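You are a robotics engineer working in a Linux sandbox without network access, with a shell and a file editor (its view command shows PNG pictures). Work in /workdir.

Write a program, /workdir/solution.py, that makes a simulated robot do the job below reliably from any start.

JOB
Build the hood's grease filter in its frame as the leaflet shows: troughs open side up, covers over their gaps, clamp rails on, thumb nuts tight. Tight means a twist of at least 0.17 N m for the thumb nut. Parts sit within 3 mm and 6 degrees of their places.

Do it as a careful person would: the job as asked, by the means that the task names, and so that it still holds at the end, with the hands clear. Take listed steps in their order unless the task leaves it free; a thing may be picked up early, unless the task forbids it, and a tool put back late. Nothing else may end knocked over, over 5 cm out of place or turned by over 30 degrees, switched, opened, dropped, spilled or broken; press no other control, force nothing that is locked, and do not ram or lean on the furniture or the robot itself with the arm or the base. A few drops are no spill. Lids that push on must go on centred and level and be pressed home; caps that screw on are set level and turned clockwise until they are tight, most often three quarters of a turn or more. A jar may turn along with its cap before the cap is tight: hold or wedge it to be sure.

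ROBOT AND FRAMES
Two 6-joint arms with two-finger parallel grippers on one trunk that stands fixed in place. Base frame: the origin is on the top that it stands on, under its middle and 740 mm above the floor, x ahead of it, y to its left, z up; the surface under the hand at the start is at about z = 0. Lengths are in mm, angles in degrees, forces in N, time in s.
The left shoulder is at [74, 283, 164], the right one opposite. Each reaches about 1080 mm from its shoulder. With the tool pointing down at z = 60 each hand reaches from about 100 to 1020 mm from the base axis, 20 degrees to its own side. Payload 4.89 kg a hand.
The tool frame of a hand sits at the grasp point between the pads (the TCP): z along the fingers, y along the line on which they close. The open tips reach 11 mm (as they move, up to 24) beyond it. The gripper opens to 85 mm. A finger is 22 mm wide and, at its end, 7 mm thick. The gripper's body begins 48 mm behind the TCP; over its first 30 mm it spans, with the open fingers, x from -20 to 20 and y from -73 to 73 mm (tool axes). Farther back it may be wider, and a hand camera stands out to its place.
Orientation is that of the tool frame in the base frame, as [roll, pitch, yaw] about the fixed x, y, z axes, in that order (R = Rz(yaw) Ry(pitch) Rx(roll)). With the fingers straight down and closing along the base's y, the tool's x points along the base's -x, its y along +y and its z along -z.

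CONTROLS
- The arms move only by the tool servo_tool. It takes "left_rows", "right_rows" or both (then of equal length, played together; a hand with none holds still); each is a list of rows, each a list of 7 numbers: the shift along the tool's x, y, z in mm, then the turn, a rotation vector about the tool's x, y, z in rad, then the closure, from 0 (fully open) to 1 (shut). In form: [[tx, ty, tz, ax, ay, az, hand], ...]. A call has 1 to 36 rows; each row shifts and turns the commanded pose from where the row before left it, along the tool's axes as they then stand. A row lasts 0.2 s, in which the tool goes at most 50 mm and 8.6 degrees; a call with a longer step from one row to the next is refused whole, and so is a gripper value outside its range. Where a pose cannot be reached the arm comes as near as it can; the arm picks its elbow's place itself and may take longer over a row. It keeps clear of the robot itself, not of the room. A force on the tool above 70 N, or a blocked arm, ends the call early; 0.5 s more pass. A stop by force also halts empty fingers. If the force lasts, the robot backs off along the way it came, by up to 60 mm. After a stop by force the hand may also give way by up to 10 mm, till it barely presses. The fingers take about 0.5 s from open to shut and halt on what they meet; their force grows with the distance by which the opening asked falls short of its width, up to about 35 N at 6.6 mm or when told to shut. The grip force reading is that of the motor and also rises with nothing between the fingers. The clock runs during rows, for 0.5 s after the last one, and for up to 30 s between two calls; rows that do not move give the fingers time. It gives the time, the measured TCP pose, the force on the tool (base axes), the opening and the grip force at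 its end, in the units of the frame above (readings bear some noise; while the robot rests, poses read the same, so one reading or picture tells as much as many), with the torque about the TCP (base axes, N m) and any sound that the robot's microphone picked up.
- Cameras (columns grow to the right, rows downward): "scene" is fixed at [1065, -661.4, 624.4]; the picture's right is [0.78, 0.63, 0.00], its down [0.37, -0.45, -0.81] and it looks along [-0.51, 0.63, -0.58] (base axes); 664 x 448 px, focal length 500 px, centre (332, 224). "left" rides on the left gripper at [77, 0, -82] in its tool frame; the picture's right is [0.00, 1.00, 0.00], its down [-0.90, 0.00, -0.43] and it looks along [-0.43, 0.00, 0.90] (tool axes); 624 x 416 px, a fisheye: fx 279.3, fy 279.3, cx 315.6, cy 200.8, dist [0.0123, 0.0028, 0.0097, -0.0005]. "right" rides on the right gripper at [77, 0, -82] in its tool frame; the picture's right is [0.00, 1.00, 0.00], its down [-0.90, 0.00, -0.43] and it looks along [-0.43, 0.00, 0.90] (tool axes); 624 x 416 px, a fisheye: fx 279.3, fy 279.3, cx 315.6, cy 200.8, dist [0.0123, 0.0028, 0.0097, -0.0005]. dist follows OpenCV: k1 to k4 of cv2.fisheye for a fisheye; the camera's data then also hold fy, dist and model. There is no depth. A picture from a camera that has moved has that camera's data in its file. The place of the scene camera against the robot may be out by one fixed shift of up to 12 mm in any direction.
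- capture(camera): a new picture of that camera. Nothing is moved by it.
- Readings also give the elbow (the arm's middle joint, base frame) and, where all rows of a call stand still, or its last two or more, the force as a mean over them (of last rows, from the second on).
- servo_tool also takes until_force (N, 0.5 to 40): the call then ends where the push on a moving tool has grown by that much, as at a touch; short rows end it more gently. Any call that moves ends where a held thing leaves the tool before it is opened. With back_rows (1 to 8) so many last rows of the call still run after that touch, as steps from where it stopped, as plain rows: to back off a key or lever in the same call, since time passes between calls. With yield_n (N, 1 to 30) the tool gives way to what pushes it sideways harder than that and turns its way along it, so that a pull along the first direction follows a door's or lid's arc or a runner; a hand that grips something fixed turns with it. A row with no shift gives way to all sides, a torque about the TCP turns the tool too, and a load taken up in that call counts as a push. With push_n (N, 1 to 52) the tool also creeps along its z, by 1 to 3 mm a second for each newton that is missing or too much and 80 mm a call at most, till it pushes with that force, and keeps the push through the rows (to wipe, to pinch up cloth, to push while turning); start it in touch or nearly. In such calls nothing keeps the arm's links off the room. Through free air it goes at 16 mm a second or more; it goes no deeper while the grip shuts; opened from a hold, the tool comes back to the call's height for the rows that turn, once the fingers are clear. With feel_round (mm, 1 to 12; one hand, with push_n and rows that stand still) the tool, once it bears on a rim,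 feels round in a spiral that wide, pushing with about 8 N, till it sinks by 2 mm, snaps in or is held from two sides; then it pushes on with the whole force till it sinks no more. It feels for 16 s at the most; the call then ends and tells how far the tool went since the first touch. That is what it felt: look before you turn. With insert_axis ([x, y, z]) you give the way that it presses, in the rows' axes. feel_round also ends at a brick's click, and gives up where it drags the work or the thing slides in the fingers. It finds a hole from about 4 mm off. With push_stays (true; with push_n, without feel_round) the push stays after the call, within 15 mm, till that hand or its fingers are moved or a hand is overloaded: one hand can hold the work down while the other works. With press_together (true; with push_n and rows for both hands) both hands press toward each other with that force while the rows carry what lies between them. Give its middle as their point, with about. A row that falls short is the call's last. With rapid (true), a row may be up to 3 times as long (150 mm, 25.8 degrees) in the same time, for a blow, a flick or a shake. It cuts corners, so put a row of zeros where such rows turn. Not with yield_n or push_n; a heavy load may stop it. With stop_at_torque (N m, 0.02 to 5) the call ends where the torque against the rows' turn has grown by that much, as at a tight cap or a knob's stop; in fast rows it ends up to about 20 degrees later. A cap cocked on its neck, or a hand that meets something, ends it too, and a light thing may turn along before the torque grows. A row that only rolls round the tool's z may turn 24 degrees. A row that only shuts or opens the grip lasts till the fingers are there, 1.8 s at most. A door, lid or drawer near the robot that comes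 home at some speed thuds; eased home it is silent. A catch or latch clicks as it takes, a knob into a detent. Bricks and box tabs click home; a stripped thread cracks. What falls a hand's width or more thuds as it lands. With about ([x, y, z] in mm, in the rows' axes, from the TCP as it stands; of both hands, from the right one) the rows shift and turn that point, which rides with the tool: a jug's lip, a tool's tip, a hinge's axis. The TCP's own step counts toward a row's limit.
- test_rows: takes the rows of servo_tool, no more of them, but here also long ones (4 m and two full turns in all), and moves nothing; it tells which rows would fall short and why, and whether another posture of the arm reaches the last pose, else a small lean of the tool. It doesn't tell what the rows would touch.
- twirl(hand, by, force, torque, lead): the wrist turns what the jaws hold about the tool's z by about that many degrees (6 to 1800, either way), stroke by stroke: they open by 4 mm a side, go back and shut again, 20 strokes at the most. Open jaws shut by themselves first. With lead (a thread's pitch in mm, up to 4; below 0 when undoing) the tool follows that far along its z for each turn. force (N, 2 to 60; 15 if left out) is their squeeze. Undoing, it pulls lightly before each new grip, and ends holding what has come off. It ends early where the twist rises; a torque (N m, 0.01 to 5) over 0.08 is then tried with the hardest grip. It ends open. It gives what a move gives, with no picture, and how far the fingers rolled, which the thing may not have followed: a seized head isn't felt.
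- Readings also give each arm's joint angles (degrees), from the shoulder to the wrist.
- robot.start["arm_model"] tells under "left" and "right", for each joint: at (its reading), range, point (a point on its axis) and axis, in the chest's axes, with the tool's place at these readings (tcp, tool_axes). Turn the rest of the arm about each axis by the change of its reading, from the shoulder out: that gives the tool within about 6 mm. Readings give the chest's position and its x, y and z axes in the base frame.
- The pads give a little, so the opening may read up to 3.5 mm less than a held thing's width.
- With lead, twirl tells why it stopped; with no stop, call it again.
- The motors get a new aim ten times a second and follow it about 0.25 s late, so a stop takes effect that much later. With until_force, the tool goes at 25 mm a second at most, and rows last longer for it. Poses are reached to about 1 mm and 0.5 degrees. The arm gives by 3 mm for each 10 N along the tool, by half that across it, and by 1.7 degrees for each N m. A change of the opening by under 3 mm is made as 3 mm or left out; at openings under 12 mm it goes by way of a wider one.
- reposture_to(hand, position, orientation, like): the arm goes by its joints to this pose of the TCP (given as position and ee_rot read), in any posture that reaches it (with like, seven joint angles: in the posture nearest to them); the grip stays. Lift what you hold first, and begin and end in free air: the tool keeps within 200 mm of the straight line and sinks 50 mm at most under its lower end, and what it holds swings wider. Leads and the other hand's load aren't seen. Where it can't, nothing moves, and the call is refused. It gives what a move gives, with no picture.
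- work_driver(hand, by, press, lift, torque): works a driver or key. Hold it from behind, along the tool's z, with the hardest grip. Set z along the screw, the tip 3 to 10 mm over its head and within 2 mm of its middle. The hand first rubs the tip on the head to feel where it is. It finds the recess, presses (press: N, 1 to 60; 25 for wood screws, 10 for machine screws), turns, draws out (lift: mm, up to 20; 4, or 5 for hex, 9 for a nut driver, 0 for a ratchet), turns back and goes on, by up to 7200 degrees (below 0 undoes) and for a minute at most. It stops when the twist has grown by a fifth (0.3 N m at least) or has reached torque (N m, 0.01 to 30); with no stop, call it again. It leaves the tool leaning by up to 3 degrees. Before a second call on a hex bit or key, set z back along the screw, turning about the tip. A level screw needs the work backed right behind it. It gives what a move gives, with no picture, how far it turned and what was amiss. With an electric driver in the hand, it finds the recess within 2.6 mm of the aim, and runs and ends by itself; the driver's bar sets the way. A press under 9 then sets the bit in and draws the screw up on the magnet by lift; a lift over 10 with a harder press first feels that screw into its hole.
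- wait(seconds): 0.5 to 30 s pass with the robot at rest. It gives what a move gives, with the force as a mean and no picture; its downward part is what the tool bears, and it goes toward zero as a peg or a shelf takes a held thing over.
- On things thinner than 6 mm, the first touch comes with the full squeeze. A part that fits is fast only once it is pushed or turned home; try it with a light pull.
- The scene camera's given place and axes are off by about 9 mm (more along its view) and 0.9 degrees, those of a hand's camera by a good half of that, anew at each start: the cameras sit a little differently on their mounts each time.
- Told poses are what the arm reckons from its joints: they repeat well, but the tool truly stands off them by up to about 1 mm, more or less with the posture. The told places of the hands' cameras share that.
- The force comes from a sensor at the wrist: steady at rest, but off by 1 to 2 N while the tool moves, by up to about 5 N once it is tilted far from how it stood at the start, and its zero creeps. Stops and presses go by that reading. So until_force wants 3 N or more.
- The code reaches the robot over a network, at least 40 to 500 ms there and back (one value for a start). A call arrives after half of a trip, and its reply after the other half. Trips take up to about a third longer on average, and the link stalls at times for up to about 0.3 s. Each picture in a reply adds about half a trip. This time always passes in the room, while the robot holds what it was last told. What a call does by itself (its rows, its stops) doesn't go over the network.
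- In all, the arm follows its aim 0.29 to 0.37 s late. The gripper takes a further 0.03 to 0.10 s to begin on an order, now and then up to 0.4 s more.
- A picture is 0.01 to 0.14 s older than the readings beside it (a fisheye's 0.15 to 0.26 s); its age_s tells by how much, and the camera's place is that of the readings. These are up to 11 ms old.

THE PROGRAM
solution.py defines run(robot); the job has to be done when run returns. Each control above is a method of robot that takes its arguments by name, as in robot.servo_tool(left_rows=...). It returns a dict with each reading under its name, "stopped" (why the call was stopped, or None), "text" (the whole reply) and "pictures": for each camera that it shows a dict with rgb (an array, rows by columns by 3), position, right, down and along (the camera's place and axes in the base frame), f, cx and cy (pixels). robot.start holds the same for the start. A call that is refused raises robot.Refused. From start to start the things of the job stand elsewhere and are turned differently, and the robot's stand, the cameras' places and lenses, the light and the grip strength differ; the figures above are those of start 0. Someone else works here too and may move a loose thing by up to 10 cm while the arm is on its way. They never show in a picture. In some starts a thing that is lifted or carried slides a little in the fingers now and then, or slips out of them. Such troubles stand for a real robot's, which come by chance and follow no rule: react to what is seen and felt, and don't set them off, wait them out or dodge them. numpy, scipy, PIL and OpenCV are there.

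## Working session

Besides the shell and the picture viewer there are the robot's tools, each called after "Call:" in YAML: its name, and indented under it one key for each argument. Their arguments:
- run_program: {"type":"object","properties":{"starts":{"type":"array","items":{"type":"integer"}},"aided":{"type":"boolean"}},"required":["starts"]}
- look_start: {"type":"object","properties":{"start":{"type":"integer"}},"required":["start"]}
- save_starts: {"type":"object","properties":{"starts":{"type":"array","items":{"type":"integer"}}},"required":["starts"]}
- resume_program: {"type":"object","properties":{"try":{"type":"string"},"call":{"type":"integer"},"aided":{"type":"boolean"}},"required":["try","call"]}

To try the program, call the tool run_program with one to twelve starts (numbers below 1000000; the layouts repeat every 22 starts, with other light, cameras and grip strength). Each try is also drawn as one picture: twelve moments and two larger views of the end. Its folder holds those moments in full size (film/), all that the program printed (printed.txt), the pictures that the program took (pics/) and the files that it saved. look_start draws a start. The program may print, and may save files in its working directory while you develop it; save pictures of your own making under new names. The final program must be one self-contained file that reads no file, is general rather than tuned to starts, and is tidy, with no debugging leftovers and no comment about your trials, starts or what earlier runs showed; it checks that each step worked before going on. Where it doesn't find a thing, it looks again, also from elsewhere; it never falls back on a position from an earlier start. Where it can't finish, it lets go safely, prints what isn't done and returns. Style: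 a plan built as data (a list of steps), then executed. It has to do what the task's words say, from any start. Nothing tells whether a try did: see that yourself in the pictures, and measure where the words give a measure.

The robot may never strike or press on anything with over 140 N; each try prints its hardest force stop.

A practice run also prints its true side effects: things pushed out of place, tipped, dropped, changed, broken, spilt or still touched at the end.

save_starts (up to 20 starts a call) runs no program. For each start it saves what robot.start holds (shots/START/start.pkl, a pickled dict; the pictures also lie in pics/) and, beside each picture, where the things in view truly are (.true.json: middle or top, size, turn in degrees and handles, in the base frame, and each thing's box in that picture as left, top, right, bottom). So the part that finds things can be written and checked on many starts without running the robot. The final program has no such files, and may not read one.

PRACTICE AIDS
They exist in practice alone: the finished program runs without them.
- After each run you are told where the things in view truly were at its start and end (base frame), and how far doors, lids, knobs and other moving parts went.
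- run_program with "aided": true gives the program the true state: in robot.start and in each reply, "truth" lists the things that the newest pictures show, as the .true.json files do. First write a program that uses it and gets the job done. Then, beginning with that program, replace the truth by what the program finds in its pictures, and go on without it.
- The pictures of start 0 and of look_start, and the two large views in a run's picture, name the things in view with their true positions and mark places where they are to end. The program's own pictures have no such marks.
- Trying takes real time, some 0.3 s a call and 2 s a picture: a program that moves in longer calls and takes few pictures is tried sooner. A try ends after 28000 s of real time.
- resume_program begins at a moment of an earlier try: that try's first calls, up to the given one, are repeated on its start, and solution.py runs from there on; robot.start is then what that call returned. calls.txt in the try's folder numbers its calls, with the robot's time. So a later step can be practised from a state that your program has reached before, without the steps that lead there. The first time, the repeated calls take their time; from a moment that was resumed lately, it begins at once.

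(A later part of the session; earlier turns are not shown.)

```bash
cd /workdir && sed -n 1,345p src/d_job.py
```

```text
# ---------------------------------------------------------------- the job

@dataclass(frozen=True, eq=False)
class Kind:
    """How one kind of part is handled; the heights are those of its underside."""
    shape: Shape
    side: str  # the arm on whose side it is laid out
    seats: list  # its places in the frame
    grip: np.ndarray  # the tool's pose on it
    openings: tuple  # of the fingers on their way down to it, widest first
    squeeze: float  # the opening asked to hold it
    width: float  # the opening read when it is held
    release: float  # the opening that frees it in the frame
    carry: float  # its height on the way
    aside: tuple  # how far from its seat it is held for a free look at both
    hover: float  # its height for the last look
    play: tuple  # how far it may have slid in the fingers, along and about its axes
    proud: float  # how far above its seat it may be felt to stop when it lies in it
    peer: float = 0.0  # how far the tool leans to see both of its ends in the frame


def grip_at(along, height):
    return shift(along, 0, height) @ turn(x=180)


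TROUGHS = Kind(TROUGH, "right", [shift(0, y, 3) for y in (-90, -30, 30, 90)], grip_at(10, 25.5), (52, 46), squeeze=31,
               width=39.9, release=47, carry=65, aside=(60, 0), hover=36, play=(4, .8, 1.5, 1.5, 3, .4), proud=4, peer=25)
COVERS = Kind(COVER, "left", [shift(0, y, 14) for y in (-60, 0, 60)], grip_at(24, 27), (52, 46), squeeze=31,
              width=39.9, release=47, carry=65, aside=(60, 0), hover=36, play=(4, .8, .05, .02, 3, .4), proud=5)
RAILS = Kind(RAIL, "left", [shift(x, 0, 32) @ turn(z=90) for x in (121, -121)], grip_at(8, 44.5), (30,), squeeze=0,
             width=12, release=20, carry=82, aside=(0, 40), hover=52, play=(4, 1, 2, 1, 3, 1), proud=4)
NUTS = Kind(NUT, "right", [shift(x, y, 35) for x, y in STUDS], grip_at(0, 26.5), (36, 32), squeeze=15,
            width=24, release=33, carry=82, aside=(-35, 0), hover=70, play=(2, .3, 1, .02, 5, .02), proud=2.5)

APPROACH = 19.0  # the way from the last look at a part down to the grip
ON_STUD = 41.5  # the height of a nut that has dropped onto the start of its thread
THREAD = 6 * 360  # how far it turns from there down to the rail
STROKE = 150.0  # how far the wrist rolls to either side when it turns a nut
TIGHT = 0.26  # N m
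RETRIES = [(0, 0), (0, 0), (1, 0), (-1, 0), (0, 1), (0, -1), (0, 0)]  # shifts for a part that is caught
FLAT = (4, 4, 0.5, 0.02, 0.02, 1.5)  # the spread of a fit that only slides and turns on the bench
NEAR = 130.0  # how far from the hand a lost part may come to lie


def lookouts(arm):
    """Poses for a look over the frame and its front, and over the middle, far and near parts of the arm's side."""
    y = 300 * arm.sign
    return {"frame": tool_at((470, 40, 345)), "front": tool_at((600, 0, 280)) @ turn(y=-10),
            "side": tool_at((510, y, 300)), "far": tool_at((560, y, 300)) @ turn(y=-15),
            "near": tool_at((450, y, 300)) @ turn(y=15), "outer": tool_at((480, 1.6 * y, 300))}


def rests(pose, heights):
    return tilt(pose) < 2.5 and any(abs(z - pose[2, 3]) < 4 for z in heights)


def resting(pose, heights):
    """A pose that is all but level and at one of these heights is taken to be just that."""
    return shift(z=min(heights, key=lambda z: abs(z - pose[2, 3]))) @ on_bench(pose) if rests(pose, heights) else pose


class Job:
    def __init__(self, robot):
        self.robot = robot
        readings = dict(robot.start)
        self.arms = {side: Arm(robot, side, readings) for side in ("right", "left")}
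        self.frame = None  # with all that has been built into it
        self.free = {kind: list(kind.seats) for kind in (TROUGHS, COVERS, RAILS, NUTS)}
        self.built = []  # the parts in their seats, in the frame's own axes
        self.loose = []  # the parts that have been seen lying about
        self.failures = []  # the places where a part has been tried in vain
        self.target = None  # where the part in work was first seen
        self.handled = None  # that part as it was last touched
        self.stray = None  # where a failed attempt has left a part
        self.before = None  # a view of the frame, and its pose, from before the work on this part
        self.leaflet = None

    # the arms' turns

    def park(self, arm):
        pose = tool_at((280, 280 * arm.sign, 600))
        if gap(arm.pose, pose) > 10:
            arm.travel(pose)

    def use(self, side):
        for arm in self.arms.values():
            if arm.side != side:
                self.park(arm)
        return self.arms[side]

    def handiest(self, tools, side):
        """Uses the arm of the given side, unless only the other reaches one of these poses."""
        return self.use(max(self.arms, key=lambda each: (self.arms[each].reaches(tools), each == side)))

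    def look_from(self, arm, pose):
        arm.travel(pose, opening=85)
        return arm.look()

    # the frame

    def search_frame(self, arm, first):
        shape, places = self.frame.shape if self.frame else FRAME, lookouts(arm)
        for name in dict.fromkeys((first, "frame", "front", "side")):
            view = self.look_from(arm, places[name])
            pose = find_frame(shape, view, (480, 40), 200)
            if pose is not None:
                if self.frame and pose[:3, 0] @ self.frame.pose[:3, 0] < 0:
                    pose = pose @ turn(z=180)
                self.frame = Thing(shape, pose)
                return view
        raise Trouble("the frame is not to be seen")

    def survey(self, side):
        """Finds the frame, and learns from it how the hand's camera truly sits."""
        arm = self.use(side)
        views = [self.search_frame(arm, "side")]
        x, y = np.maximum(self.frame.pose[:2, 3], (450, 10))
        for place, yaw in (((x, y - 17 * arm.sign, 220), 90), ((x - 40, y, 300), 180)):
            views.append(self.look_from(arm, tool_at(place, -arm.sign * yaw)))
        found = calibrate(views, self.frame.shape, self.frame.pose)
        if found is None:
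            raise Trouble("the views of the frame do not agree")
        arm.mount, self.frame.pose = found
        note("survey", self.frame.pose, arm.mount)

    def locate_leaflet(self, side):
        """Finds the leaflet, which stands in the upper arms' way."""
        arm = self.use(side)
        for y, z in ((150, 520), (130, 600), (220, 560)):
            pose = find_leaflet(self.look_from(arm, tool_at((350, y * arm.sign, z), -170 * arm.sign) @ turn(y=-10)))
            note("leaflet", pose)
            if pose is not None:
                self.leaflet = Thing(LEAFLET, pose)
                for each in self.arms.values():
                    each.leaflet = pose
                return

    def refit_frame(self, views, others=()):
        shape = self.frame.shape
        near = likeliest(shape, around(self.frame.pose, span(8, 2), span(8, 2), yaws=span(2, 1)), views, 2, others)
        fit = best_fit(refine(shape, pose, views, FLAT, (4, 3, 2, 1.5), others) for pose in near)
        note("frame", fit, inv(self.frame.pose) @ fit.pose)
        if not fit.holds(0.4):
            raise Trouble("the frame is not where it was")
        self.frame.pose = fit.pose

    def seat_under(self, kind, pose, within):
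        """The free seat, if any, whose middle is this near to the pose, seen from above."""
        local = inv(self.frame.pose) @ pose
        return next((seat for seat in self.free[kind] if norm((local - seat)[:2, 3]) < within), None)

    def build_in(self, kind, seat, pose):
        self.free[kind] = [other for other in self.free[kind] if other is not seat]
        self.built.append(Thing(kind.shape, pose))
        self.frame = Thing(self.frame.shape.holding(kind.shape, pose), self.frame.pose)
        self.before = None

    # finding the loose parts

    def fallen_bars(self, shape, view):
        """The bar on or by the frame, if any, that was not there in the view from before the work on it."""
        if self.before is None or gap(view.pose, self.before[0].pose) > 10:
            return []
        if self.leaflet:
            view.blank(np.vstack([apply(self.leaflet.pose @ shift(y=y), LEAFLET.corners) for y in (0, -45)]))
        earlier, frame = self.before
        bar = find_fallen_bar(shape, view, self.frame.pose[:2, 3], earlier, frame @ inv(self.frame.pose))
        if bar is None:
            return []
        return [bar if overlap(bar, self.frame) else Thing(shape, bar.pose, 0.6)]

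    def scan(self, kind, view):
        """Notes the loose parts that this view shows."""
        centre = np.r_[np.clip(view.pose[0, 3] + 60, 420, 520), view.pose[1, 3]]
        if kind is NUTS:
            for part in self.built:
                if part.shape is NUT:
                    view.blank(apply(self.frame.pose, part.middle + 1.6 * (part.corners - part.middle)))
            found = find_nuts(view, centre, 360)
        else:
            found = [bar for shape in ([COVER, RAIL] if kind is COVERS else [kind.shape])
                     for z in ((BOARD,) if self.stray is None else (BOARD, 30))
                     for bar in find_bars(shape, view, centre, 240, z) if not overlap(bar, self.frame)]
            found += self.fallen_bars(kind.shape, view)
        kept = []
        for thing in sorted(found, key=lambda thing: -thing.sure):
            on_leaflet = self.leaflet and self.leaflet.hides(thing, view)
            if 100 < thing.middle[0] < 740 and not on_leaflet and not any(
                    overlap(thing, other) and abs(thing.pose[:3, 0] @ other.pose[:3, 0]) > 0.95 for other in kept):
                kept.append(thing)
        self.loose = kept + [thing for thing in self.loose if not any(overlap(thing, new) for new in kept)]
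        note("scan", *kept)

    def near_stray(self, thing):
        return self.stray is not None and norm((thing.middle - self.stray)[:2]) < NEAR

    def failures_at(self, thing):
        return sum(norm((thing.middle - place)[:2]) < 25 for place in self.failures)

    def promise(self, thing):
        return thing.sure + 0.25 * self.near_stray(thing) - 0.25 * self.failures_at(thing)

    def seek(self, kind):
        """The next part of this kind: what lies on the frame or on other parts goes first."""
        def known(least):
            return [thing for thing in self.loose if thing.shape is kind.shape and self.promise(thing) > least]

        other = "left" if kind.side == "right" else "right"
        tour = ([(kind.side, name) for name in ("front", "far", "near", "outer", "frame")]
                + [(other, "far"), (other, "near")] if kind is NUTS
                else [(kind.side, name) for name in ("side", "far", "near", "outer", "frame")])
        for side, name in tour:
            if known(0.7):
                break
            arm = self.use(side)
            self.scan(kind, self.look_from(arm, lookouts(arm)[name]))
        candidates = known(0.7) or known(-np.inf)
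        if not candidates:
            raise Trouble(f"no {kind.shape.name} is to be seen")
        thing = max(candidates, key=lambda thing: overlap(thing, self.frame) + (
            0.001 * thing.middle[1] if kind is NUTS else self.promise(thing) + 0.1 * (thing.middle[2] > 30)))
        self.loose.remove(thing)
        self.target = thing.middle
        return thing

    def touch(self, thing):
        """Notes where the part in work is; it is no stray any more."""
        self.handled = Thing(thing.shape, thing.pose)
        if self.near_stray(thing):
            self.stray = None

    def look_again(self, kind):
        """Looks for a part that has gone astray, and for the frame."""
        if self.stray is not None:
            above = tool_at((max(self.stray[0], 430), self.stray[1], 260))
            self.scan(kind, self.look_from(self.handiest([above], kind.side), above))
        self.scan(kind, self.search_frame(self.use(kind.side), "frame"))

    # taking a part and setting it down

    def room(self, tool, opening):
        """How far the hand at this pose is from the frame, the leaflet and the loose parts."""
        points = apply(tool, np.vstack([halfway(corners) for corners in hand_boxes(opening) + [CAMERA]]))
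        return min(thing.distance(points).min() for thing in self.loose + [self.frame, self.leaflet] if thing)

    def take(self, arm, kind, thing, grip, opening):
        """Grips the part with the tool at the pose grip on it, and lifts it."""
        back = shift(z=-APPROACH)
        arm.travel(thing.pose @ grip @ back, opening=opening)
        view = arm.look()
        fit = refine(kind.shape, thing.pose, [view], (2, 2, 0.05, 0.02, 0.02, 0.02 if kind is NUTS else 1),
                     (6, 4, 3, 2), self.loose + [self.frame])
        note("pre", fit, inv(thing.pose) @ fit.pose)
        if fit.holds(0.3) and gap(fit.pose, thing.pose) < 5:
            thing.pose = fit.pose
        elif not self.frame.hides(thing, view):
            raise Trouble(f"the {kind.shape.name} is not where it was")
        self.touch(thing)
        arm.align(thing.pose @ grip @ back)
        short = arm.feel_towards(thing.pose @ grip)
        if short > 8:
            raise Trouble(f"the fingers met something on their way down to the {kind.shape.name}")
        if short > 1.5:
            arm.move(arm.pose @ shift(z=-1))
        arm.set_opening(kind.squeeze)
        note("grip", short, arm.width)
        if abs(arm.width - kind.width) > 2.5:
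            arm.let_go(opening)
            raise Trouble(f"the {kind.shape.name} is not well in the fingers")
        slid = (inv(thing.pose @ grip) @ arm.pose)[:3, 3] * [1, 0, 1]
        arm.load = Load(kind.shape, inv(grip @ shift(*slid)), arm.pose, arm.width)
        arm.rise(25)

    def set_down(self, arm, tool, opening):
        """Lowers what the hand holds at this pose till it is borne, and lets go."""
        arm.travel(shift(z=20) @ tool, height=125 if arm.load.shape is NUT else 170)
        arm.feel_towards(shift(z=-10) @ tool, force=4)
        arm.move(shift(z=0.7) @ arm.pose)
        arm.let_go(opening)
        arm.rise(40)

    def refit_load(self, arm, kind, view):
        """Sees how the part lies in the fingers."""
        def fit(starts, count):
            return best_fit(refine(kind.shape, pose, [view], kind.play)
                            for pose in [held] + list(likeliest(kind.shape, starts, [view], count)))

        held = arm.held.pose
        best = fit(around(held, span(2, 1), span(3, 0.75)), 1) if kind.shape is not NUT else fit([held], 0)
        if not best.holds(0.5):
            wide = fit([held @ shift(x, y, z) @ turn(y=pitch) for pitch in span(15, 1.5)
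                        for x in span(16, 2) for y in span(1.5, 1.5) for z in span(6, 3)], 3)
            best = wide if wide.share > best.share + 0.08 or not best.holds(0.35) else best
        note("held", best, inv(held) @ best.pose)
        if not best.holds(0.35):
            raise Trouble(f"the {kind.shape.name} has turned in the fingers")
        arm.load.pose = inv(arm.pose) @ best.pose

    def set_in(self, arm, kind, seat, rest):
        """Brings the held part over its seat and lowers it till it is borne at the height rest."""
        def tool(height, x=0.0, y=0.0):
            return self.frame.pose @ seat @ shift(x, y, height - seat[2, 3]) @ inv(arm.load.pose)

        def look(at_load):
            view = arm.look()
            if at_load:
                self.refit_load(arm, kind, view)
            view.blank(arm.held.corners)
            return view

        # Down in the frame the ends of a trough or cover are lost among the frame's own edges.
        sunk = rest < 32
        for trial, retry in enumerate(RETRIES):
            if sunk or not trial:
                site = tool(kind.carry, kind.aside[0] + 10 * (trial % 3), np.copysign(kind.aside[1], inv(seat)[1, 3]))
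                arm.travel(site, height=site[2, 3] + 2 * tilt(arm.held.pose))
                views = [look(at_load=True)]
                self.refit_frame(views)
            arm.move(tool(max(kind.hover, 56)), tool(kind.hover), stride=20)
            views = [look(at_load=False)] if sunk else [views[0], look(at_load=True)]
            self.refit_frame(views)
            if kind is NUTS:
                self.refit_stud(seat, views)
            arm.align(tool(kind.hover, *retry))
            if kind.hover > 53:
                arm.move(tool(52, *retry), stride=20)
            arm.feel_towards(tool(rest - 3, *retry))
            above = (inv(self.frame.pose) @ arm.held.pose)[2, 3] - rest
            note("set", above, arm.reading("wrist_force"), arm.reading("wrist_torque"))
            if above < kind.proud:
                self.frame.pose = shift(*(self.frame.pose @ seat)[:3, :2] @ retry) @ self.frame.pose
                self.handled = arm.held
                return
            arm.rise(12)
            if rest + above > (34.5 if sunk else 51.5):
                raise Trouble(f"something lies on the seat of the {kind.shape.name}")
        raise Trouble(f"the {kind.shape.name} does not go into its seat")

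    # troughs, covers and rails

    def grip_on(self, arm, kind, bar):
        """Turns the bar's pose end for end if it is better gripped so; returns the opening for that."""
        def merit(choice):
```

```bash
cd /workdir && sed -n 345,680p src/d_job.py
```

```text
        def merit(choice):
            tool = bar.pose @ turn(z=choice[0]) @ kind.grip
            return arm.ease(tool) + 4 * min(self.room(tool, choice[1]), 4) + 0.2 * choice[1]

        angle, opening = max(((angle, opening) for angle in (0, 180) for opening in kind.openings), key=merit)
        bar.pose = bar.pose @ turn(z=angle)
        return opening

    def inspect_bar(self, kind, bar, side):
        """Sees from close by how a bar lies; returns the free seat that it lies in, if any."""
        in_frame, flat = overlap(bar, self.frame), levelled(bar.pose)
        heights = (kind.seats[0][2, 3], 32) if in_frame else (0, BOARD)
        along = [flat @ turn(z=angle) @ turn(y=-kind.peer * in_frame) @ shift(z=75) @ kind.grip for angle in (0, 180)]
        across = [flat @ turn(z=angle) @ grip_at(0, 125) for angle in (90, -90)]
        arm, views, others = self.handiest(along, side), [], self.loose + [self.frame]
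        for tools in (along, across):
            arm.travel(max(tools, key=arm.ease), height=95 if in_frame else 115, opening=kind.openings[0])
            views.append(arm.look())
            if in_frame:
                self.refit_frame(views, [bar])
            fit = fit_bar(kind.shape, bar.pose, views, others)
            note("bar", fit, fit.pose, inv(self.frame.pose) @ fit.pose)
            seat = self.seat_under(kind, fit.pose, 28)
            if seat is not None:
                down = fit_seated_bar(kind.shape, self.frame.pose @ seat, views, others)
                note("down", down, inv(self.frame.pose @ seat) @ down.pose)
                as_good = down.share > max(0.5, fit.share - 0.18) and down.lengthwise > fit.lengthwise - 0.25
                if as_good and colours_agree(kind.shape, down.pose, views[0]):
                    bar.pose = shift(z=seat[2, 3]) @ on_bench(down.pose)
                    return seat
            elif fit.holds(0.6) and rests(fit.pose, heights):
                break
            if not arm.reaches(across):
                break
        built = any(gap(self.frame.pose @ part.pose, fit.pose) < 14 for part in self.built)
        plain = fit.holds(0.5 if in_frame else 0.45) and colours_agree(kind.shape, fit.pose, views[0])
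        if built or not plain or Thing(kind.shape, fit.pose).corners[:, 2].min() < -6:
            raise Trouble(f"no {kind.shape.name} lies where one was seen")
        bar.pose = resting(fit.pose, heights)
        return None

    def route(self, kind, bar):
        """The arm that moves the bar next, the seat that it takes it to, and the seat that it is meant for.

        A seat that the arm on the bars' side cannot reach is filled first, by way of one that both reach.
        """
        def ease(side, pose):
            return max(self.arms[side].ease(pose @ turn(z=angle) @ kind.grip) for angle in (0, 180))

        def merit(choice):
            side, seat = choice
            worst = min(ease(side, bar.pose), ease(side, self.frame.pose @ seat))
            return (worst > (OUT_OF_REACH if side == kind.side else -10), seat is goal, side == kind.side, worst)

        beyond = [seat for seat in self.free[kind] if ease(kind.side, self.frame.pose @ seat) == OUT_OF_REACH]
        under = self.seat_under(kind, bar.pose, 25)
        goal = (beyond + ([] if under is None else [under]) + self.free[kind])[0]
        return *max(((side, seat) for side in self.arms for seat in self.free[kind]), key=merit), goal

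    def lay_bar(self, kind):
        if self.before is None:
            arm = self.use(kind.side)
            self.before = self.look_from(arm, lookouts(arm)["frame"]), self.frame.pose
        bar, side = self.seek(kind), kind.side
        for _ in range(5):
            lies_in = self.inspect_bar(kind, bar, side)
            side, seat, goal = self.route(kind, bar)
            if lies_in is goal:
                self.touch(bar)
                return self.build_in(kind, goal, inv(self.frame.pose) @ bar.pose)
            arm = self.use(side)
            opening = self.grip_on(arm, kind, bar)
            self.take(arm, kind, bar, kind.grip, opening)
            seat = max((seat @ turn(z=angle) for angle in (0, 180)), key=lambda seat: sum(
                arm.ease(self.frame.pose @ seat @ shift(x) @ kind.grip) for x in (0, kind.aside[0] + 20)))
            self.set_in(arm, kind, seat, seat[2, 3])
            bar.pose = self.frame.pose @ seat
            arm.let_go(kind.release)
            arm.rise(30)
        raise Trouble(f"the {kind.shape.name} does not stay in its seat")

    # thumb nuts

    def refit_stud(self, seat, views):
        """Shifts the frame so that this stud is just where it shows."""
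        pose = self.frame.pose @ shift(*seat[:2, 3])
        fit = refine(STUD, pose, views, (1.5, 1.5, 0.05, 0.02, 0.02, 0.02), (4, 3, 2, 1.5))
        note("stud", fit, inv(pose) @ fit.pose)
        if fit.share > 0.4 and gap(fit.pose, pose) < 2.5:
            self.frame.pose = shift(*(fit.pose - pose)[:2, 3]) @ self.frame.pose

    def stud_at(self, wheel):
        """The seat of the stud, if any, that a nut with its wheel at this place is on."""
        local = apply(inv(self.frame.pose), wheel)
        return next((seat for seat in NUTS.seats if norm((local - seat[:3, 3])[:2]) < 9 and local[2] > 28), None)

    def inspect_nut(self, arm, nut):
        """Looks at a nut from two sides to see where and which way up it lies; returns the views."""
        place = nut.middle
        lean = 18 * arm.presses_leaflet(tool_at((*place[:2], 50)))
        above = shift(max(place[0], 310), place[1]) @ turn(y=-lean)
        pairs = [[above @ tool_at((0, 0, 105 + lean / 2), yaw + step) for step in (0, side)]
                 for yaw in np.arange(0, 360, 40) + 15 * len(self.failures) for side in (80, -80)]
        views, spots = [], []
        for tool in max(pairs, key=lambda pair: 1.5 * arm.ease(pair[0]) + arm.ease(pair[1])):
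            arm.travel(tool, height=105, opening=NUTS.openings[0])
            views.append(arm.look())
            seen = [spot.middle for spot in find_nuts(views[-1], place, 60, place[2])]
            if not seen:
                raise Trouble("no thumb nut lies where one was seen")
            spots.append(min(seen, key=lambda spot: norm(spot - (spots[0] if spots else place))))
        wheel, off = meeting(views, spots)
        seat = self.stud_at(wheel)
        fit = fit_nut(views, wheel, [self.frame]) if seat is None else fit_screwed_nut(views, self.frame.pose @ seat)
        note("nut", wheel, off, fit, fit and fit.pose)
        if fit is None or off > 6:
            raise Trouble("no thumb nut lies where one was seen")
        nut.pose = resting(shift(*fit.pose[:3, 3]) if tilt(fit.pose) < 4 else fit.pose, (0, BOARD))
        return views

    def nut_grip(self, arm, nut, grips, view):
        """The best of these grips (the tool's pose on the nut, a bonus), and the opening for it."""
        def merit(choice):
            (grip, bonus), opening = choice
            tool = nut.pose @ grip
            tips = apply(tool, np.vstack([halfway(corners[corners[:, 2] > 0]) for corners in hand_boxes(opening)[:5:4]]))
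            low = tips[tips[:, 2] < BOARD + 1] * [1, 1, 0] + [0, 0, BOARD]
            on_board = len(low) > 0 and green(view.sample(view.project(low))[0]).any()
            # Nothing but the nut may come between the closing fingers.
            clamped = min(self.room(tool @ shift(z=-5), width) for width in (NUTS.width + 3, opening)) < -0.3
            return (arm.ease(tool) + 4 * min(self.room(tool, opening), 5) + 0.5 * opening + bonus
                    - 15 * on_board - 40 * clamped)

        (grip, _), opening = max(((grip, opening) for grip in grips for opening in NUTS.openings), key=merit)
        return grip, opening

    def bare_spot(self, arm):
        for name in ("side", "far", "near"):
            spot = free_board(self.look_from(arm, lookouts(arm)[name]), (500, 320 * arm.sign), 200)
            if spot is not None:
                return spot
        raise Trouble("there is no room to turn a thumb nut over")

    def turn_up(self, arm, nut, view, spot):
        """Takes a nut across its wheel with the tool leaning, tips it towards upright and sets it down on the spot."""
        wheel, lean, floor = apply(nut.pose, [0, 0, WHEEL]), tilt(nut.pose), nut.corners[:, 2].min()
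        pitches = np.array([-1, -0.5, 0]) * min(30, 0.4 * lean) if lean > 20 else [25, 32, 40]
        yaws = ({heading(nut.pose[:3, 2]) + 180 + off: -1.5 * abs(off) for off in span(12, 6)} if 20 < lean < 165
                else dict.fromkeys(range(0, 360, 15), 0))
        grips = []
        for yaw, bonus in yaws.items():
            for pitch in pitches:
                tool = tool_at(wheel, yaw) @ turn(y=pitch) @ shift(z=6 - fingertip(NUTS.width))
                lowest = apply(tool, hand_boxes(NUTS.width)[0])[:, 2].min()
                grips.append((inv(nut.pose) @ shift(z=max(0, floor + 1.2 - lowest)) @ tool, bonus - 0.4 * pitch))
        grip, opening = self.nut_grip(arm, nut, grips, view)
        self.take(arm, NUTS, nut, grip, opening)
        pitch = min(50, lean + np.degrees(np.arcsin(arm.pose[2, 0])))
        wheel = apply(arm.load.pose, [0, 0, WHEEL])
        tool = max((tool_at(spot + [0, 0, 13], yaw) @ turn(y=pitch) @ shift(*-wheel) for yaw in range(0, 360, 30)),
                   key=arm.ease)
        self.set_down(arm, tool, 36)
        nut.pose = shift(*spot)
        self.touch(nut)

    def make_ready(self, arm, nut):
        """Sees to it that the nut stands upright where the upright tool can take it; returns a view of it."""
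        spot = None
        for _ in range(5):
            view = self.inspect_nut(arm, nut)[-1]
            tools = [nut.pose @ turn(z=yaw) @ NUTS.grip for yaw in (0, 90, 180, 270)]
            # Far out in front, the upright tool would lay the upper arm on the leaflet.
            too_far = (spot is None and not self.failures_at(nut) and not overlap(nut, self.frame)
                       and any(arm.presses_leaflet(tool) for tool in tools))
            if tilt(nut.pose) < 20 and arm.reaches(tools) and not too_far:
                return view
            spot = self.bare_spot(arm) if spot is None else spot
            self.turn_up(arm, nut, view, spot)
        raise Trouble("the thumb nut does not stay upright")

    def regrip(self, arm, seat, turned):
        """Takes the nut afresh, with the wrist rolled back for a full stroke; returns the twist read before that."""
        arm.set_opening(NUTS.release)
        arm.roll(-STROKE - arm.rolled, 23.5)
        place = self.frame.pose @ seat @ shift(z=max(0, ON_STUD - seat[2, 3] - turned / 360)) @ NUTS.grip
        arm.align(tool_at(place[:3, 3], yaw_and_swing(arm.pose)[0]), within=0.8)
        unloaded = arm.twist
        arm.set_opening(NUTS.squeeze)
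        if abs(arm.width - NUTS.width) > 2.5:
            raise Trouble("the thumb nut is not on its stud")
        return unloaded

    def tighten(self, arm, seat, turned):
        """Runs the nut down in quick strokes, then tightens it by small steps till the twist is reached."""
        while turned < THREAD + 1100:
            rate = 23.5 if turned < THREAD - 400 else 12
            angle, stopped = arm.roll(STROKE - arm.rolled, rate, lead=1.0, stop_at_torque=0.15)
            turned += angle
            note("stroke", turned, stopped, arm.reading("wrist_force"), arm.reading("wrist_torque"), arm.width)
            unloaded = self.regrip(arm, seat, turned)
            for _ in range(15 if stopped else 0):
                turned += arm.roll(3.5, 4)[0]
                note("step", turned, arm.twist - unloaded)
                if abs(arm.twist - unloaded) > TIGHT:
                    arm.set_opening(NUTS.release)
                    return arm.rise(30)
        raise Trouble("the thumb nut does not come tight")

    def put_on_stud(self, arm, nut, view):
        """Sets an upright nut on a free stud; returns that seat."""
        grip, opening = self.nut_grip(arm, nut, [(turn(z=yaw) @ NUTS.grip, 0) for yaw in range(0, 360, 10)], view)
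        nut.pose = nut.pose @ grip @ inv(NUTS.grip)
        self.take(arm, NUTS, nut, NUTS.grip, opening)
        seat = max(self.free[NUTS], key=lambda seat: arm.sign * (self.frame.pose @ seat)[1, 3])
        start = arm.rolled_back(tool_at(apply(self.frame.pose @ seat, [0, 0, 35])), STROKE - 10)
        self.set_in(arm, NUTS, seat @ turn(z=heading((inv(self.frame.pose) @ start)[:3, 0])), ON_STUD)
        arm.load = None
        if tilt(arm.pose) < 178.5:
            self.regrip(arm, seat, 0.0)
        return seat

    def take_up(self, arm, nut, seat):
        """Grips a nut that is already on its stud; returns how far it has been turned."""
        if not any(seat is free for free in self.free[NUTS]):
            raise Trouble("the thumb nut that was seen is tight already")
        self.touch(nut)
        self.frame.pose = shift(*(nut.pose - self.frame.pose @ seat)[:2, 3]) @ self.frame.pose
        tool = arm.rolled_back(nut.pose @ NUTS.grip, STROKE)
        arm.travel(tool @ shift(z=-APPROACH), opening=NUTS.openings[0])
        arm.feel_towards(tool)
        turned = 360 * np.clip(ON_STUD + 1 - nut.pose[2, 3], 0, 6)
        self.regrip(arm, seat, turned)
        return turned

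    def screw_on(self, kind):
        nut = self.seek(kind)
        arm = self.handiest([tool_at((*nut.middle[:2], 40), yaw) for yaw in (0, 90, 180, 270)], kind.side)
        view = self.make_ready(arm, nut)
        seat = self.stud_at(nut.middle)
        if seat is None:
            seat, turned = self.put_on_stud(arm, nut, view), 0.0
        else:
            turned = self.take_up(arm, nut, seat)
        self.tighten(arm, seat, turned)
        nut.pose = self.frame.pose @ seat
        self.inspect_nut(arm, nut)
        off = inv(self.frame.pose @ seat) @ nut.pose
        note("final nut", off)
        if norm(off[:2, 3]) > 4 or abs(off[2, 3]) > 3.5:
            raise Trouble("the thumb nut is not down on its rail")
        self.build_in(kind, seat, seat)

    # carrying out the plan

    def free_hands(self):
        """Puts back what a hand holds, and lifts the hands off the work."""
        for arm in self.arms.values():
            if arm.load:
                if arm.pose[2, 3] < 100:
                    arm.rise(25)
                self.set_down(arm, arm.load.taken_at, arm.load.width + 8)
            elif arm.pose[2, 3] < 100:
                if arm.reading("grip_force") > 10:
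                    arm.set_opening(arm.width + 8)
                arm.rise(105 - arm.pose[2, 3])

    def take_stock(self, lost_at):
        """Notes where a failed attempt has left its part, and forgets where the others lay."""
        self.loose = []
        if self.target is not None:
            self.failures.append(self.target)
        if lost_at is not None:
            self.stray = lost_at
        elif self.handled:
            self.stray, self.loose = self.handled.middle, [self.handled]

    def attempt(self, step, tries=10):
        for trial in range(tries):
            self.target = self.handled = None
            try:
                if trial:
                    self.free_hands()
                    if step.subject in self.free:
                        self.look_again(step.subject)
                step.action(self, step.subject)
                note("DONE", step.name)
                return True
            except (Trouble, self.robot.Refused) as trouble:
                print(f"{step.name}: {trouble}")
                note("TROUBLE", str(trouble))
                self.take_stock(getattr(trouble, "place", None))
        return False

    def withdraw(self):
        for action in [self.free_hands] + [lambda arm=arm: self.park(arm) for arm in self.arms.values()]:
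            try:
                action()
            except (Trouble, self.robot.Refused) as trouble:
                print(f"withdrawing: {trouble}")


@dataclass(frozen=True)
class Step:
    name: str
    action: object
    subject: object


def steps(action, kind):
    return [Step(f"{kind.shape.name} {number + 1}", action, kind) for number in range(len(kind.seats))]


PLAN = [
    Step("survey by the left hand", Job.survey, "left"),
    Step("look at the leaflet", Job.locate_leaflet, "left"),
    Step("survey by the right hand", Job.survey, "right"),
    *steps(Job.lay_bar, TROUGHS),
    *steps(Job.lay_bar, COVERS),
    *steps(Job.lay_bar, RAILS),
    Step("second look at the leaflet", Job.locate_leaflet, "right"),
    *steps(Job.screw_on, NUTS),
]


def run(robot):
    job = Job(robot)
    for index, step in enumerate(PLAN):
        if not job.attempt(step):
            print("Not done:", ", ".join(step.name for step in PLAN[index:]))
            break
    job.withdraw()
```

```bash
cd /workdir && cat src/b_vision.py
```

```text
# ---------------------------------------------------------------- vision

def edge_directions(image, clear):
    """The edges of an image: the direction of each as a doubled angle from the columns, with a length up to 1."""
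    dx, dy = (cv2.Sobel(image, -1, *order, scale=1 / 8) for order in ((0, 1), (1, 0)))
    xx, yy, xy = (cv2.blur(np.einsum("ijk,ijk->ij", a, b), (3, 3)) for a, b in ((dx, dx), (dy, dy), (dx, dy)))
    weight = clear / (xx + yy + 40)
    return ((yy - xx) * weight).astype(np.float32), (-2 * xy * weight).astype(np.float32)


def level_grid(centre, z, half, scale):
    """The points of a level square round centre: rows along x, columns along y."""
    steps = np.arange(-half, half, scale, dtype=np.float32)
    x, y = np.meshgrid(steps + centre[0], steps + centre[1], indexing="ij")
    return np.dstack([x, y, np.full_like(x, z)])


class View:
    """A picture of a hand's fisheye camera. mount corrects the camera's told place."""

    def __init__(self, picture, mount, tool, width):
        self.image = cv2.GaussianBlur(np.asarray(picture["rgb"], np.float32), (0, 0), 0.6)
        self.focal = np.array([picture["f"], picture.get("fy", picture["f"])])
        self.centre = np.array([picture["cx"], picture["cy"]])
        self.lens = np.r_[np.asarray(picture["dist"])[::-1], 1.0]
        axes = np.array([picture["right"], picture["down"], picture["along"]], float).T
        self.told = shift(*picture["position"])
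        self.told[:3, :3] = Rotation.from_matrix(axes).as_matrix()
        self.pose = self.told @ mount
        self.clear = np.zeros(self.image.shape[:2], np.uint8)
        cv2.circle(self.clear, self.centre.astype(int).tolist(), 305, 1, -1)
        for corners in hand_boxes(width):
            self.blank(apply(tool, corners))

    @cached_property
    def directions(self):
        return edge_directions(self.image, self.clear)

    def blank(self, corners):
        """Leaves out the pixels that a convex solid covers."""
        hull = cv2.convexHull(self.project(halfway(corners)).clip(-2000, 2000).astype(np.int32))
        cv2.fillConvexPoly(self.clear, hull, 0)
        cv2.polylines(self.clear, [hull], True, 0, 5)
        vars(self).pop("directions", None)

    def pixels(self, local):
        """Where points given in the camera's own frame show."""
        off = np.hypot(local[..., 0], local[..., 1]) + 1e-9
        angle = np.arctan2(off, local[..., 2])
        return local[..., :2] * (angle * np.polyval(self.lens, angle ** 2) / off)[..., None] * self.focal + self.centre

    def project(self, points):
        return self.pixels(apply(inv(self.pose), points))

    def sample(self, pixels):
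        """The colours at these pixels, and whether each is in plain view."""
        grid = pixels.astype(np.float32).reshape(len(pixels), -1, 2)
        colours = cv2.remap(self.image, grid, None, cv2.INTER_LINEAR, borderMode=cv2.BORDER_REPLICATE)
        clear = cv2.remap(self.clear, grid, None, cv2.INTER_NEAREST)
        return colours.reshape(*pixels.shape[:-1], 3), clear.reshape(pixels.shape[:-1]) > 0

    def from_above(self, centre, z, half, scale):
        return self.sample(self.project(level_grid(centre, z, half, scale)))

    def changed(self, grid, earlier, moved):
        """Where a grid has other colours than in an earlier view, both as it lies and after the given move."""
        now, differs = self.sample(self.project(grid))
        gain, cell = np.median(self.image[::8, ::8] / (earlier.image[::8, ::8] + 1)), np.ones((3, 3))
        for points in (grid, apply(moved, grid)):
            then, clear = earlier.sample(earlier.project(points))
            low, high = cv2.erode(then * min(gain, 1), cell), cv2.dilate(then * max(gain, 1), cell)
            differs &= clear & (np.maximum(low - now, now - high).max(2) > 12)
        return differs

    def visible(self, shape, local, others):
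        """The edge points and tangents in view of a shape at the pose local in the camera's frame."""
        eye = inv(local)[:3, 3]
        points, tangents = shape.edges(eye)
        keep = self.sample(self.pixels(apply(local, points)))[1]
        points, tangents = points[keep], tangents[keep]
        keep = ~shape.hides(points, eye)
        for other in others:
            inside = inv(other.pose) @ self.pose
            keep &= ~other.shape.hides(apply(inside @ local, points), inside[:3, 3])
        return points[keep], tangents[keep]

    def match(self, points, tangents, local, reach):
        """Looks across each edge point for a change of colour: its pixel, the normal, the offset, if found."""
        pixels = self.pixels(apply(local, points))
        along = self.pixels(apply(local, points + 0.5 * tangents)) - pixels
        along /= norm(along, axis=1, keepdims=True) + 1e-9
        normal = along[:, ::-1] * [-1, 1]
        steps = np.arange(-reach - 1, reach + 1.01, 0.5)
        grid = (pixels[:, None, None] + normal[:, None, None] * steps[:, None, None]
                + along[:, None, None] * np.array([-1.2, 0, 1.2])[:, None])
        colours, clear = self.sample(grid)
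        profile = colours.mean(2)
        slope = norm(profile[:, 2:] - profile[:, :-2], axis=2) * clear[:, 1:-1, 1]
        before, here, after = slope[:, :-2], slope[:, 1:-1], slope[:, 2:]
        steps = steps[2:-2]
        peaks = np.where((here >= before) & (here >= after) & (here > 7), np.sqrt(here), 0)
        rows, best = np.arange(len(points)), (peaks * np.exp(-(steps / reach) ** 2)).argmax(1)
        before, here, after = before[rows, best], here[rows, best], after[rows, best]
        offset = steps[best] + (0.25 * (before - after) / (before - 2 * here + after - 1e-6)).clip(-0.3, 0.3)
        return pixels + normal * offset[:, None], normal, offset, peaks[rows, best] > 0


@dataclass
class Fit:
    """How well a model agrees with the pictures: the share of its lengthwise and its other edges that show."""
    change: np.ndarray
    lengthwise: float = 0.0
    crosswise: float = 0.0
    share: float = 0.0
    pose: np.ndarray = None

    def holds(self, least=0.45):
        return self.share > least and min(self.lengthwise, self.crosswise) > 0.6 * least


def register(shape, views, locals_of, spread, reaches, others=()):
    """Finds the parameters for which the shape's edges fall on those in the views.

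    locals_of gives the shape's pose in each camera's frame for some parameters; spread is how far
    each parameter is expected to be from zero, and reaches how far to look in each round, in pixels.
    """
    spread = np.asarray(spread, float)
    change = np.zeros(len(spread))
    for index, reach in enumerate(reaches):
        if index in (0, 2):
            edges = [view.visible(shape, local, others) for view, local in zip(views, locals_of(change))]
        used = [i for i, (points, _) in enumerate(edges) if len(points) > 8]
        if not used:
            return Fit(change)
        now = locals_of(change)
        matches = {i: views[i].match(*edges[i], now[i], reach) for i in used}
        found = np.concatenate([matches[i][3] for i in used])

        def misses(parameters):
            then = locals_of(parameters)
            return np.concatenate([((views[i].pixels(apply(then[i], edges[i][0])) - matches[i][0]) * matches[i][1]).sum(1)
                                   for i in used])

        miss = misses(change)
        slopes = np.array([misses(change + step) - miss for step in np.eye(len(change)) * 0.01]).T / 0.01
        # The points of one edge err together, so each view counts as only so many measurements.
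        weight = found * min(1.0, 80 * len(used) / len(found))
        step = np.zeros(len(change))
        for scale in (reach, reach / 2, reach / 3, reach / 4):
            weighted = slopes.T * weight / (1 + ((miss + slopes @ step) / scale) ** 2)
            step = np.linalg.solve(weighted @ slopes + np.diag(spread ** -2), -weighted @ miss - change / spread ** 2)
        change = change + step
    hit = found & (abs(miss + slopes @ step) < 0.8)
    lengthwise = abs(np.concatenate([edges[i][1][:, 0] for i in used])) > 0.9
    return Fit(change, hit[lengthwise].sum() / max(lengthwise.sum(), 4),
               hit[~lengthwise].sum() / max((~lengthwise).sum(), 8), hit.mean())


def refine(shape, pose, views, spread, reaches=(6, 4, 3, 2, 1.5), others=()):
    """Fits a shape near a pose; spread is given along and about the shape's own axes."""
    pivot = shift(*shape.middle)
    before = [inv(view.pose) @ pose @ pivot for view in views]

    def locals_of(change):
        moved = nudge(change) @ np.diag([1, 1 + change[6] / 100, 1, 1]) @ shift(*-shape.middle)
        return [local @ moved for local in before]

    fit = register(shape, views, locals_of, [*spread, shape.blur], reaches, others)
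    fit.pose = pose @ pivot @ nudge(fit.change) @ inv(pivot)
    return fit


def likeliest(shape, poses, views, count=1, others=()):
    """Those of some similar poses at which most of the shape's edges show."""
    poses, score = np.array(poses), 0.0
    for view in views:
        local = inv(view.pose) @ poses
        points, tangents = view.visible(shape, local[len(poses) // 2], others)
        every = max(1, len(points) // 150)
        points, tangents = points[::every], tangents[::every]
        if len(points):
            pixels, ahead = (view.pixels(p @ local[:, :3, :3].transpose(0, 2, 1) + local[:, None, :3, 3])
                             for p in (points, points + tangents))
            doubled = 2 * np.arctan2(ahead[..., 0] - pixels[..., 0], ahead[..., 1] - pixels[..., 1])
            cos, sin = (cv2.remap(part, pixels.astype(np.float32), None, cv2.INTER_LINEAR) for part in view.directions)
            score = score + (cos * np.cos(doubled) + sin * np.sin(doubled)).sum(1)
    return poses[np.argsort(-score + np.zeros(len(poses)))[:count]]


def around(pose, xs=(0,), ys=(0,), zs=(0,), yaws=(0,)):
    """The pose shifted and turned along and about its own axes."""
    return [pose @ shift(x, y, z) @ turned for turned in (turn(z=yaw) for yaw in yaws) for z in zs for x in xs for y in ys]


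def span(half, step):
    return np.arange(-half, half + step / 2, step)


def sweep(view, shape, centre, half, z, count, scale=2.0):
    """The level poses within half of centre at which the shape's outline best fits the view."""
    margin = int(max(np.hypot(*end) for *ends, _ in shape.outline for end in ends) / scale) + 2
    size = int(2 * half / scale)
    maps = {level: edge_directions(*view.from_above(centre, z + level, (size / 2 + margin) * scale, scale))
            for level in {side[2] for side in shape.outline}}
    sides = [(line((*a, 0), (*b, 0), np.clip(np.hypot(*np.subtract(b, a)) / 12, 8, None)), level)
             for a, b, level in shape.outline]
    best, best_yaw = np.zeros((size, size), np.float32), np.zeros((size, size), np.float32)
    for yaw in np.arange(0, 180, 2.0):
        turned, scores = turn(z=yaw), []
        for (points, tangents), level in sides:
            doubled = np.radians(2 * (yaw + heading(tangents[0])))
            response = cv2.addWeighted(maps[level][0], np.cos(doubled), maps[level][1], np.sin(doubled), 0)
            cells = (apply(turned, points)[:, :2] / scale).round().astype(int) + margin
            scores.append(sum(response[i:i + size, j:j + size] for i, j in cells) / len(cells))
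        score = (sum(scores) / len(scores) + np.minimum.reduce(scores)) / 2
        best_yaw[score > best] = yaw
        np.maximum(best, score, out=best)
    poses = []
    for _ in range(count):
        i, j = np.unravel_index(best.argmax(), best.shape)
        if best[i, j] < 0.25:
            break
        poses.append(shift(centre[0] + (i - size / 2) * scale, centre[1] + (j - size / 2) * scale, z)
                     @ turn(z=best_yaw[i, j]))
        cv2.circle(best, (int(j), int(i)), round(12 / scale), 0, -1)
    return poses


def best_fit(fits):
    return max(fits, key=lambda fit: fit.lengthwise + fit.crosswise, default=Fit(np.zeros(0)))


def fullest(fits):
    return max(fits, key=lambda fit: fit.share)


def on_bench(pose):
    return shift(z=-pose[2, 3]) @ levelled(pose)


def find_frame(shape, view, centre, half, others=()):
    def fit(poses):
        return best_fit(refine(shape, pose, [view], [10, 10, 8, 1, 1, 3], others=others) for pose in poses)

    best = fit(sweep(view, shape, centre, half, 0, 5))
    if best.pose is None:
        return None
    # The seats repeat every 60 mm, so a fit may be one seat off.
    best = fit(around(best.pose, ys=(-60, 0, 60)))
    return on_bench(best.pose) if best.holds(0.5) else None


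def calibrate(views, shape, frame):
    """Fits the camera's mount and the frame's place on the table to views from several sides."""
    def poses(change):
        return nudge(change[:6]), frame @ shift(*change[6:8]) @ turn(z=change[8])

    def locals_of(change):
        mount, pose = poses(change)
        return [inv(view.told @ mount) @ pose for view in views]

    corners, seen = shape.corners[:32], []
    for view in views:
        near = likeliest(shape, around(frame, span(30, 3), span(30, 3), span(18, 6)), [view], 4)
        best = best_fit(refine(shape, pose, [view], [8, 8, 8, 1, 1, 1.5]) for pose in near)
        if not best.holds(0.5):
            return None
        seen.append(apply(inv(view.pose) @ best.pose, corners))
    spread = np.array([7, 7, 9, 0.7, 0.7, 0.7, 20, 20, 3])
    start = least_squares(lambda change: np.r_[np.ravel([apply(local, corners) for local in locals_of(change)])
                                               - np.ravel(seen), change / spread], np.zeros(9)).x
    fit = register(shape, views, lambda change: locals_of(start + change), spread / 2, (3, 2, 1.5, 1.5))
    return poses(start + fit.change) if fit.holds(0.55) else None


def find_leaflet(view):
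    """The leaflet leans back behind the frame, with its face away from the robot."""
    poses = around(shift(280, 20) @ turn(z=90), span(170, 6), span(50, 5), yaws=span(12, 2))
    best = fullest(refine(LEAFLET, pose, [view], [5, 5, 0.5, 0.5, 0.5, 2], (6, 4, 3, 2))
                   for pose in likeliest(LEAFLET, poses, [view], 6))
    return on_bench(best.pose) if best.holds(0.6) else None


def grey(colours):
    red, green, blue = np.moveaxis(np.log(colours + 8), -1, 0)
    return (red - green > -0.13) & (red - blue < 0.27)


def colours_agree(shape, pose, view):
    """Whether a bar at this pose would be steel and black where the picture is."""
    colours, clear = view.sample(view.project(apply(pose, shape.steel)))
    if not clear.any() or grey(colours[clear]).mean() < 0.8:
        return False
    handle, plate = np.median(view.sample(view.project(apply(pose, HANDLE)))[0].max(1)), np.median(colours.max(1))
    return handle < 0.7 * plate if shape is RAIL else handle > min(95, 0.6 * plate)


def tipped(pose, rolls=(-13, 13), pitches=(0,)):
    return [pose @ turn(roll, pitch) for roll in rolls for pitch in pitches]


def find_bars(shape, view, centre, half, z):
    """The troughs, covers or rails that may lie at about the height z."""
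    things = []
    for pose in sweep(view, shape, centre, half, z, 16):
        fits = [refine(shape, pose, [view], [10, 5, 3, 1, 1, 3])] if colours_agree(shape, pose, view) else []
        # A rail may lie tipped on its handle, which then shows elsewhere.
        if (fits or shape is RAIL) and not best_fit(fits).holds(0.65):
            fits += [refine(shape, start, [view], [10, 5, 6, 3, 4, 3])
                     for start in tipped(pose) + tipped(pose, (0,), (-14, 14)) if colours_agree(shape, start, view)]
        fit = best_fit(fits)
        if fit.holds(0.4) and colours_agree(shape, fit.pose, view):
            things.append(Thing(shape, fit.pose, (fit.lengthwise + fit.crosswise) / 2))
    return things


def find_fallen_bar(shape, view, centre, earlier, moved, z=38.0, scale=2.0):
    """The bar, if any, that has come to lie near centre since an earlier view from the same place.

    Among the frame's many edges it is told by the strip of steel that is new in the picture.
    """
    grid = level_grid(centre, z, 300, scale)
    colours, clear = view.sample(view.project(grid))
    new = np.where(grey(colours), view.changed(grid, earlier, moved), -1.0 * clear).astype(np.float32)
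    near = 1 - norm(grid[..., :2] - centre, axis=2) / 800
    half, top = shape.corners.max(0)[:2], shape.outline[0][2]
    share, strip = 0.22, None
    for yaw in range(0, 180, 3):
        kernel = (abs(apply(turn(z=-yaw), level_grid((0, 0), 0, 132, scale)))[..., :2] < half).all(2)
        score = cv2.filter2D(new, -1, kernel / kernel.sum(), borderType=cv2.BORDER_CONSTANT)
        score = near * score * (score == cv2.dilate(score, np.ones((41, 41))))
        if score.max() > share:
            share, strip = score.max(), shift(*grid.reshape(-1, 3)[score.argmax()]) @ turn(z=yaw)
    if strip is None:
        return None
    eye = view.pose[:3, 3]

    def merit(fit):
        points = apply(fit.pose, patch(half[0] - 4, span(15, 5), top))
        points = eye + (points - eye) * (z - eye[2]) / (points[:, 2:] - eye[2])
        cells = ((points - grid[0, 0])[:, :2] / scale).round().astype(int).clip(0, len(new) - 1)
        return (fit.lengthwise + fit.crosswise + colours_agree(shape, fit.pose, view)) / 2 + new[tuple(cells.T)].mean()

    sight, fits = strip[:3, 3] - eye, []
    for rise in span(18, 18):
        level = around(shift(*sight * rise / sight[2]) @ strip, span(52, 4), span(12, 2), yaws=span(4.5, 1.5))
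        for pitch in span(12, 12):
            poses = np.array(level) @ turn(y=pitch) @ shift(z=-top)
            fits += [refine(shape, pose, [view], [6, 4, 6, 3, 4, 2]) for pose in likeliest(shape, poses, [view], 3)]
    return Thing(shape, max(fits, key=merit).pose, 0.55 + share)


def fit_bar(shape, pose, views, others=()):
    """Fits a trough, cover or rail from close by; it is taken as level unless a tilt fits clearly better.

    With more than one view it is also sought higher, lower and resting on something with one end.
    """
    def fit(starts, spread):
        def best(poses):
            return best_fit(refine(shape, near, views, spread, others=others) for near in poses)

        first = best(near for start in starts for near in [start, *likeliest(
            shape, around(start, span(12, 3), span(6, 1.5), span(4, 4), span(3, 1.5)), views, 2, others)])
        # The long edges do not tell where it lies along itself.
        return best_fit([first, best(around(first.pose, (-12, -6, 6, 12)))])

    flats, slants = [levelled(pose)], [pose] + tipped(levelled(pose))
    if len(views) > 1:
        flats = around(flats[0], zs=span(12, 12))
        slants += [start for flat in flats for start in tipped(flat, span(16, 16), span(18, 9))]
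    level, tilted = fit(flats, [5, 5, 4, 0.02, 0.02, 3]), fit(slants, [6, 5, 6, 4, 4, 3])
    return tilted if tilt(tilted.pose) > 2.5 and tilted.share > level.share + 0.08 else level


def fit_seated_bar(shape, seat, views, others=()):
    return fullest(refine(shape, pose, views, [1, 1, 1.5, 0.5, 0.3, 0.5], (3, 2, 1.5), others)
                   for pose in around(seat, ys=span(1, 1), zs=(0, 2)))


def green(colours):
    return colours[..., 1] > 1.12 * colours[..., 0] + 4


def free_board(view, centre, half=260, scale=4.0):
    """The middle of the widest bare stretch of green board, if there is room to turn a nut over."""
    image, clear = view.from_above(centre, BOARD, half, scale)
    room = cv2.distanceTransform(np.pad(green(image) & clear, 1).astype(np.uint8), cv2.DIST_L2, 5)[1:-1, 1:-1] * scale
    spot = np.array(np.unravel_index(room.argmax(), room.shape)) * scale - half + centre[:2]
    return np.r_[spot, BOARD] if room.max() > 50 else None


def find_nuts(view, centre, half, z=12.0, scale=1.5):
    """What may be nuts at about the height z: spots of their size that are yellower than their surroundings."""
    image, clear = view.from_above(centre, z, half, scale)
    red, green, blue = np.log(image + 12).transpose(2, 0, 1)
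    yellow = (green - blue + 0.5 * np.clip(green - 5.3, 0, None)) * (red - green < 0.5) * clear
    inner = cv2.GaussianBlur(yellow, (0, 0), 4 / scale)
    plain = cv2.morphologyEx(inner, cv2.MORPH_OPEN, cv2.getStructuringElement(cv2.MORPH_ELLIPSE, (27, 27)))
    score = cv2.GaussianBlur(inner - np.maximum(plain, np.percentile(inner[clear], 60) if clear.any() else 0),
                             (0, 0), 4 / scale)
    peaks = np.argwhere((score == cv2.dilate(score, np.ones((15, 15)))) & (score > 0.16))
    return [Thing(NUT, shift(*np.asarray(centre[:2]) + peak * scale - half, z - NUT.middle[2]),
                  min(1.0, 3 * score[tuple(peak)])) for peak in peaks]


def meeting(views, points):
    """Where the sight lines from the views through the points come closest, and how far off they stay."""
    eyes = [view.pose[:3, 3] for view in views]
    across = [np.eye(3) - np.outer(point - eye, point - eye) / norm(point - eye) ** 2 for point, eye in zip(points, eyes)]
    place = np.linalg.solve(sum(across), sum(a @ eye for a, eye in zip(across, eyes)))
    return place, max(norm(a @ (place - eye)) for a, eye in zip(across, eyes))


def nut_at(wheel, lean=0.0, towards=0.0):
    """The pose of a nut from the middle of its wheel and the way its axis leans."""
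    return shift(*wheel) @ turn(z=towards) @ turn(y=lean) @ shift(z=-WHEEL)


def hole_shows(pose, view):
    """How much darker than the face round it the nut's hole is, on the face turned to the camera."""
    eye = apply(inv(pose), view.pose[:3, 3])
    z, radius = (15, 8) if eye[2] > WHEEL else (0, 5.5)
    if abs(eye[2] - z) < 0.3 * norm(eye):
        return 0.3
    hole, face = (np.median(view.sample(view.project(apply(pose, ring(0, 0, r, z, 8)[0])))[0].sum(1)) for r in (1.2, radius))
    return min(0.5, 1 - hole / face)


def fit_nut(views, wheel, others=()):
    """The pose of a nut that lies any way up near the given place."""
    def merit(fit):
        sunk = max(0, -apply(fit.pose, NUT.corners)[:, 2].min() - 1.5)
        return fit.share + 0.6 * np.mean([hole_shows(fit.pose, view) for view in views]) - 0.08 * sunk

    ways = [(0, 0), (180, 0)] + [(lean, towards) for lean, step in ((20, 90), (52, 30), (90, 20), (125, 60))
                                 for towards in range(0, 360, step)]
    offsets = np.array(around(np.eye(4), span(3, 1.5), span(3, 1.5), span(6, 2)))
    fits = [refine(NUT, likeliest(NUT, offsets @ nut_at(wheel, *way), views, 1, others)[0], views,
                   [2, 2, 2, 8, 8, 0.01], (3, 2), others) for way in ways]
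    best = max((refine(NUT, fit.pose, views, [2, 2, 2, 8, 8, 0.01], (3, 2, 1.5), others)
                for fit in sorted(fits, key=merit)[-6:]), key=merit)
    return best if best.share > 0.4 and merit(best) > 0.6 else None


def fit_screwed_nut(views, seat):
    """The pose of a nut that stands on the stud of this seat, at any height on its thread."""
    near = likeliest(NUT, around(seat, span(2, 1), span(2, 1), np.arange(0, 10)), views, 3)
    best = fullest(refine(NUT, pose, views, [1, 1, 3, 0.02, 0.02, 0.01], (3, 2, 1.5)) for pose in near)
    return best if best.share > 0.35 else None
```

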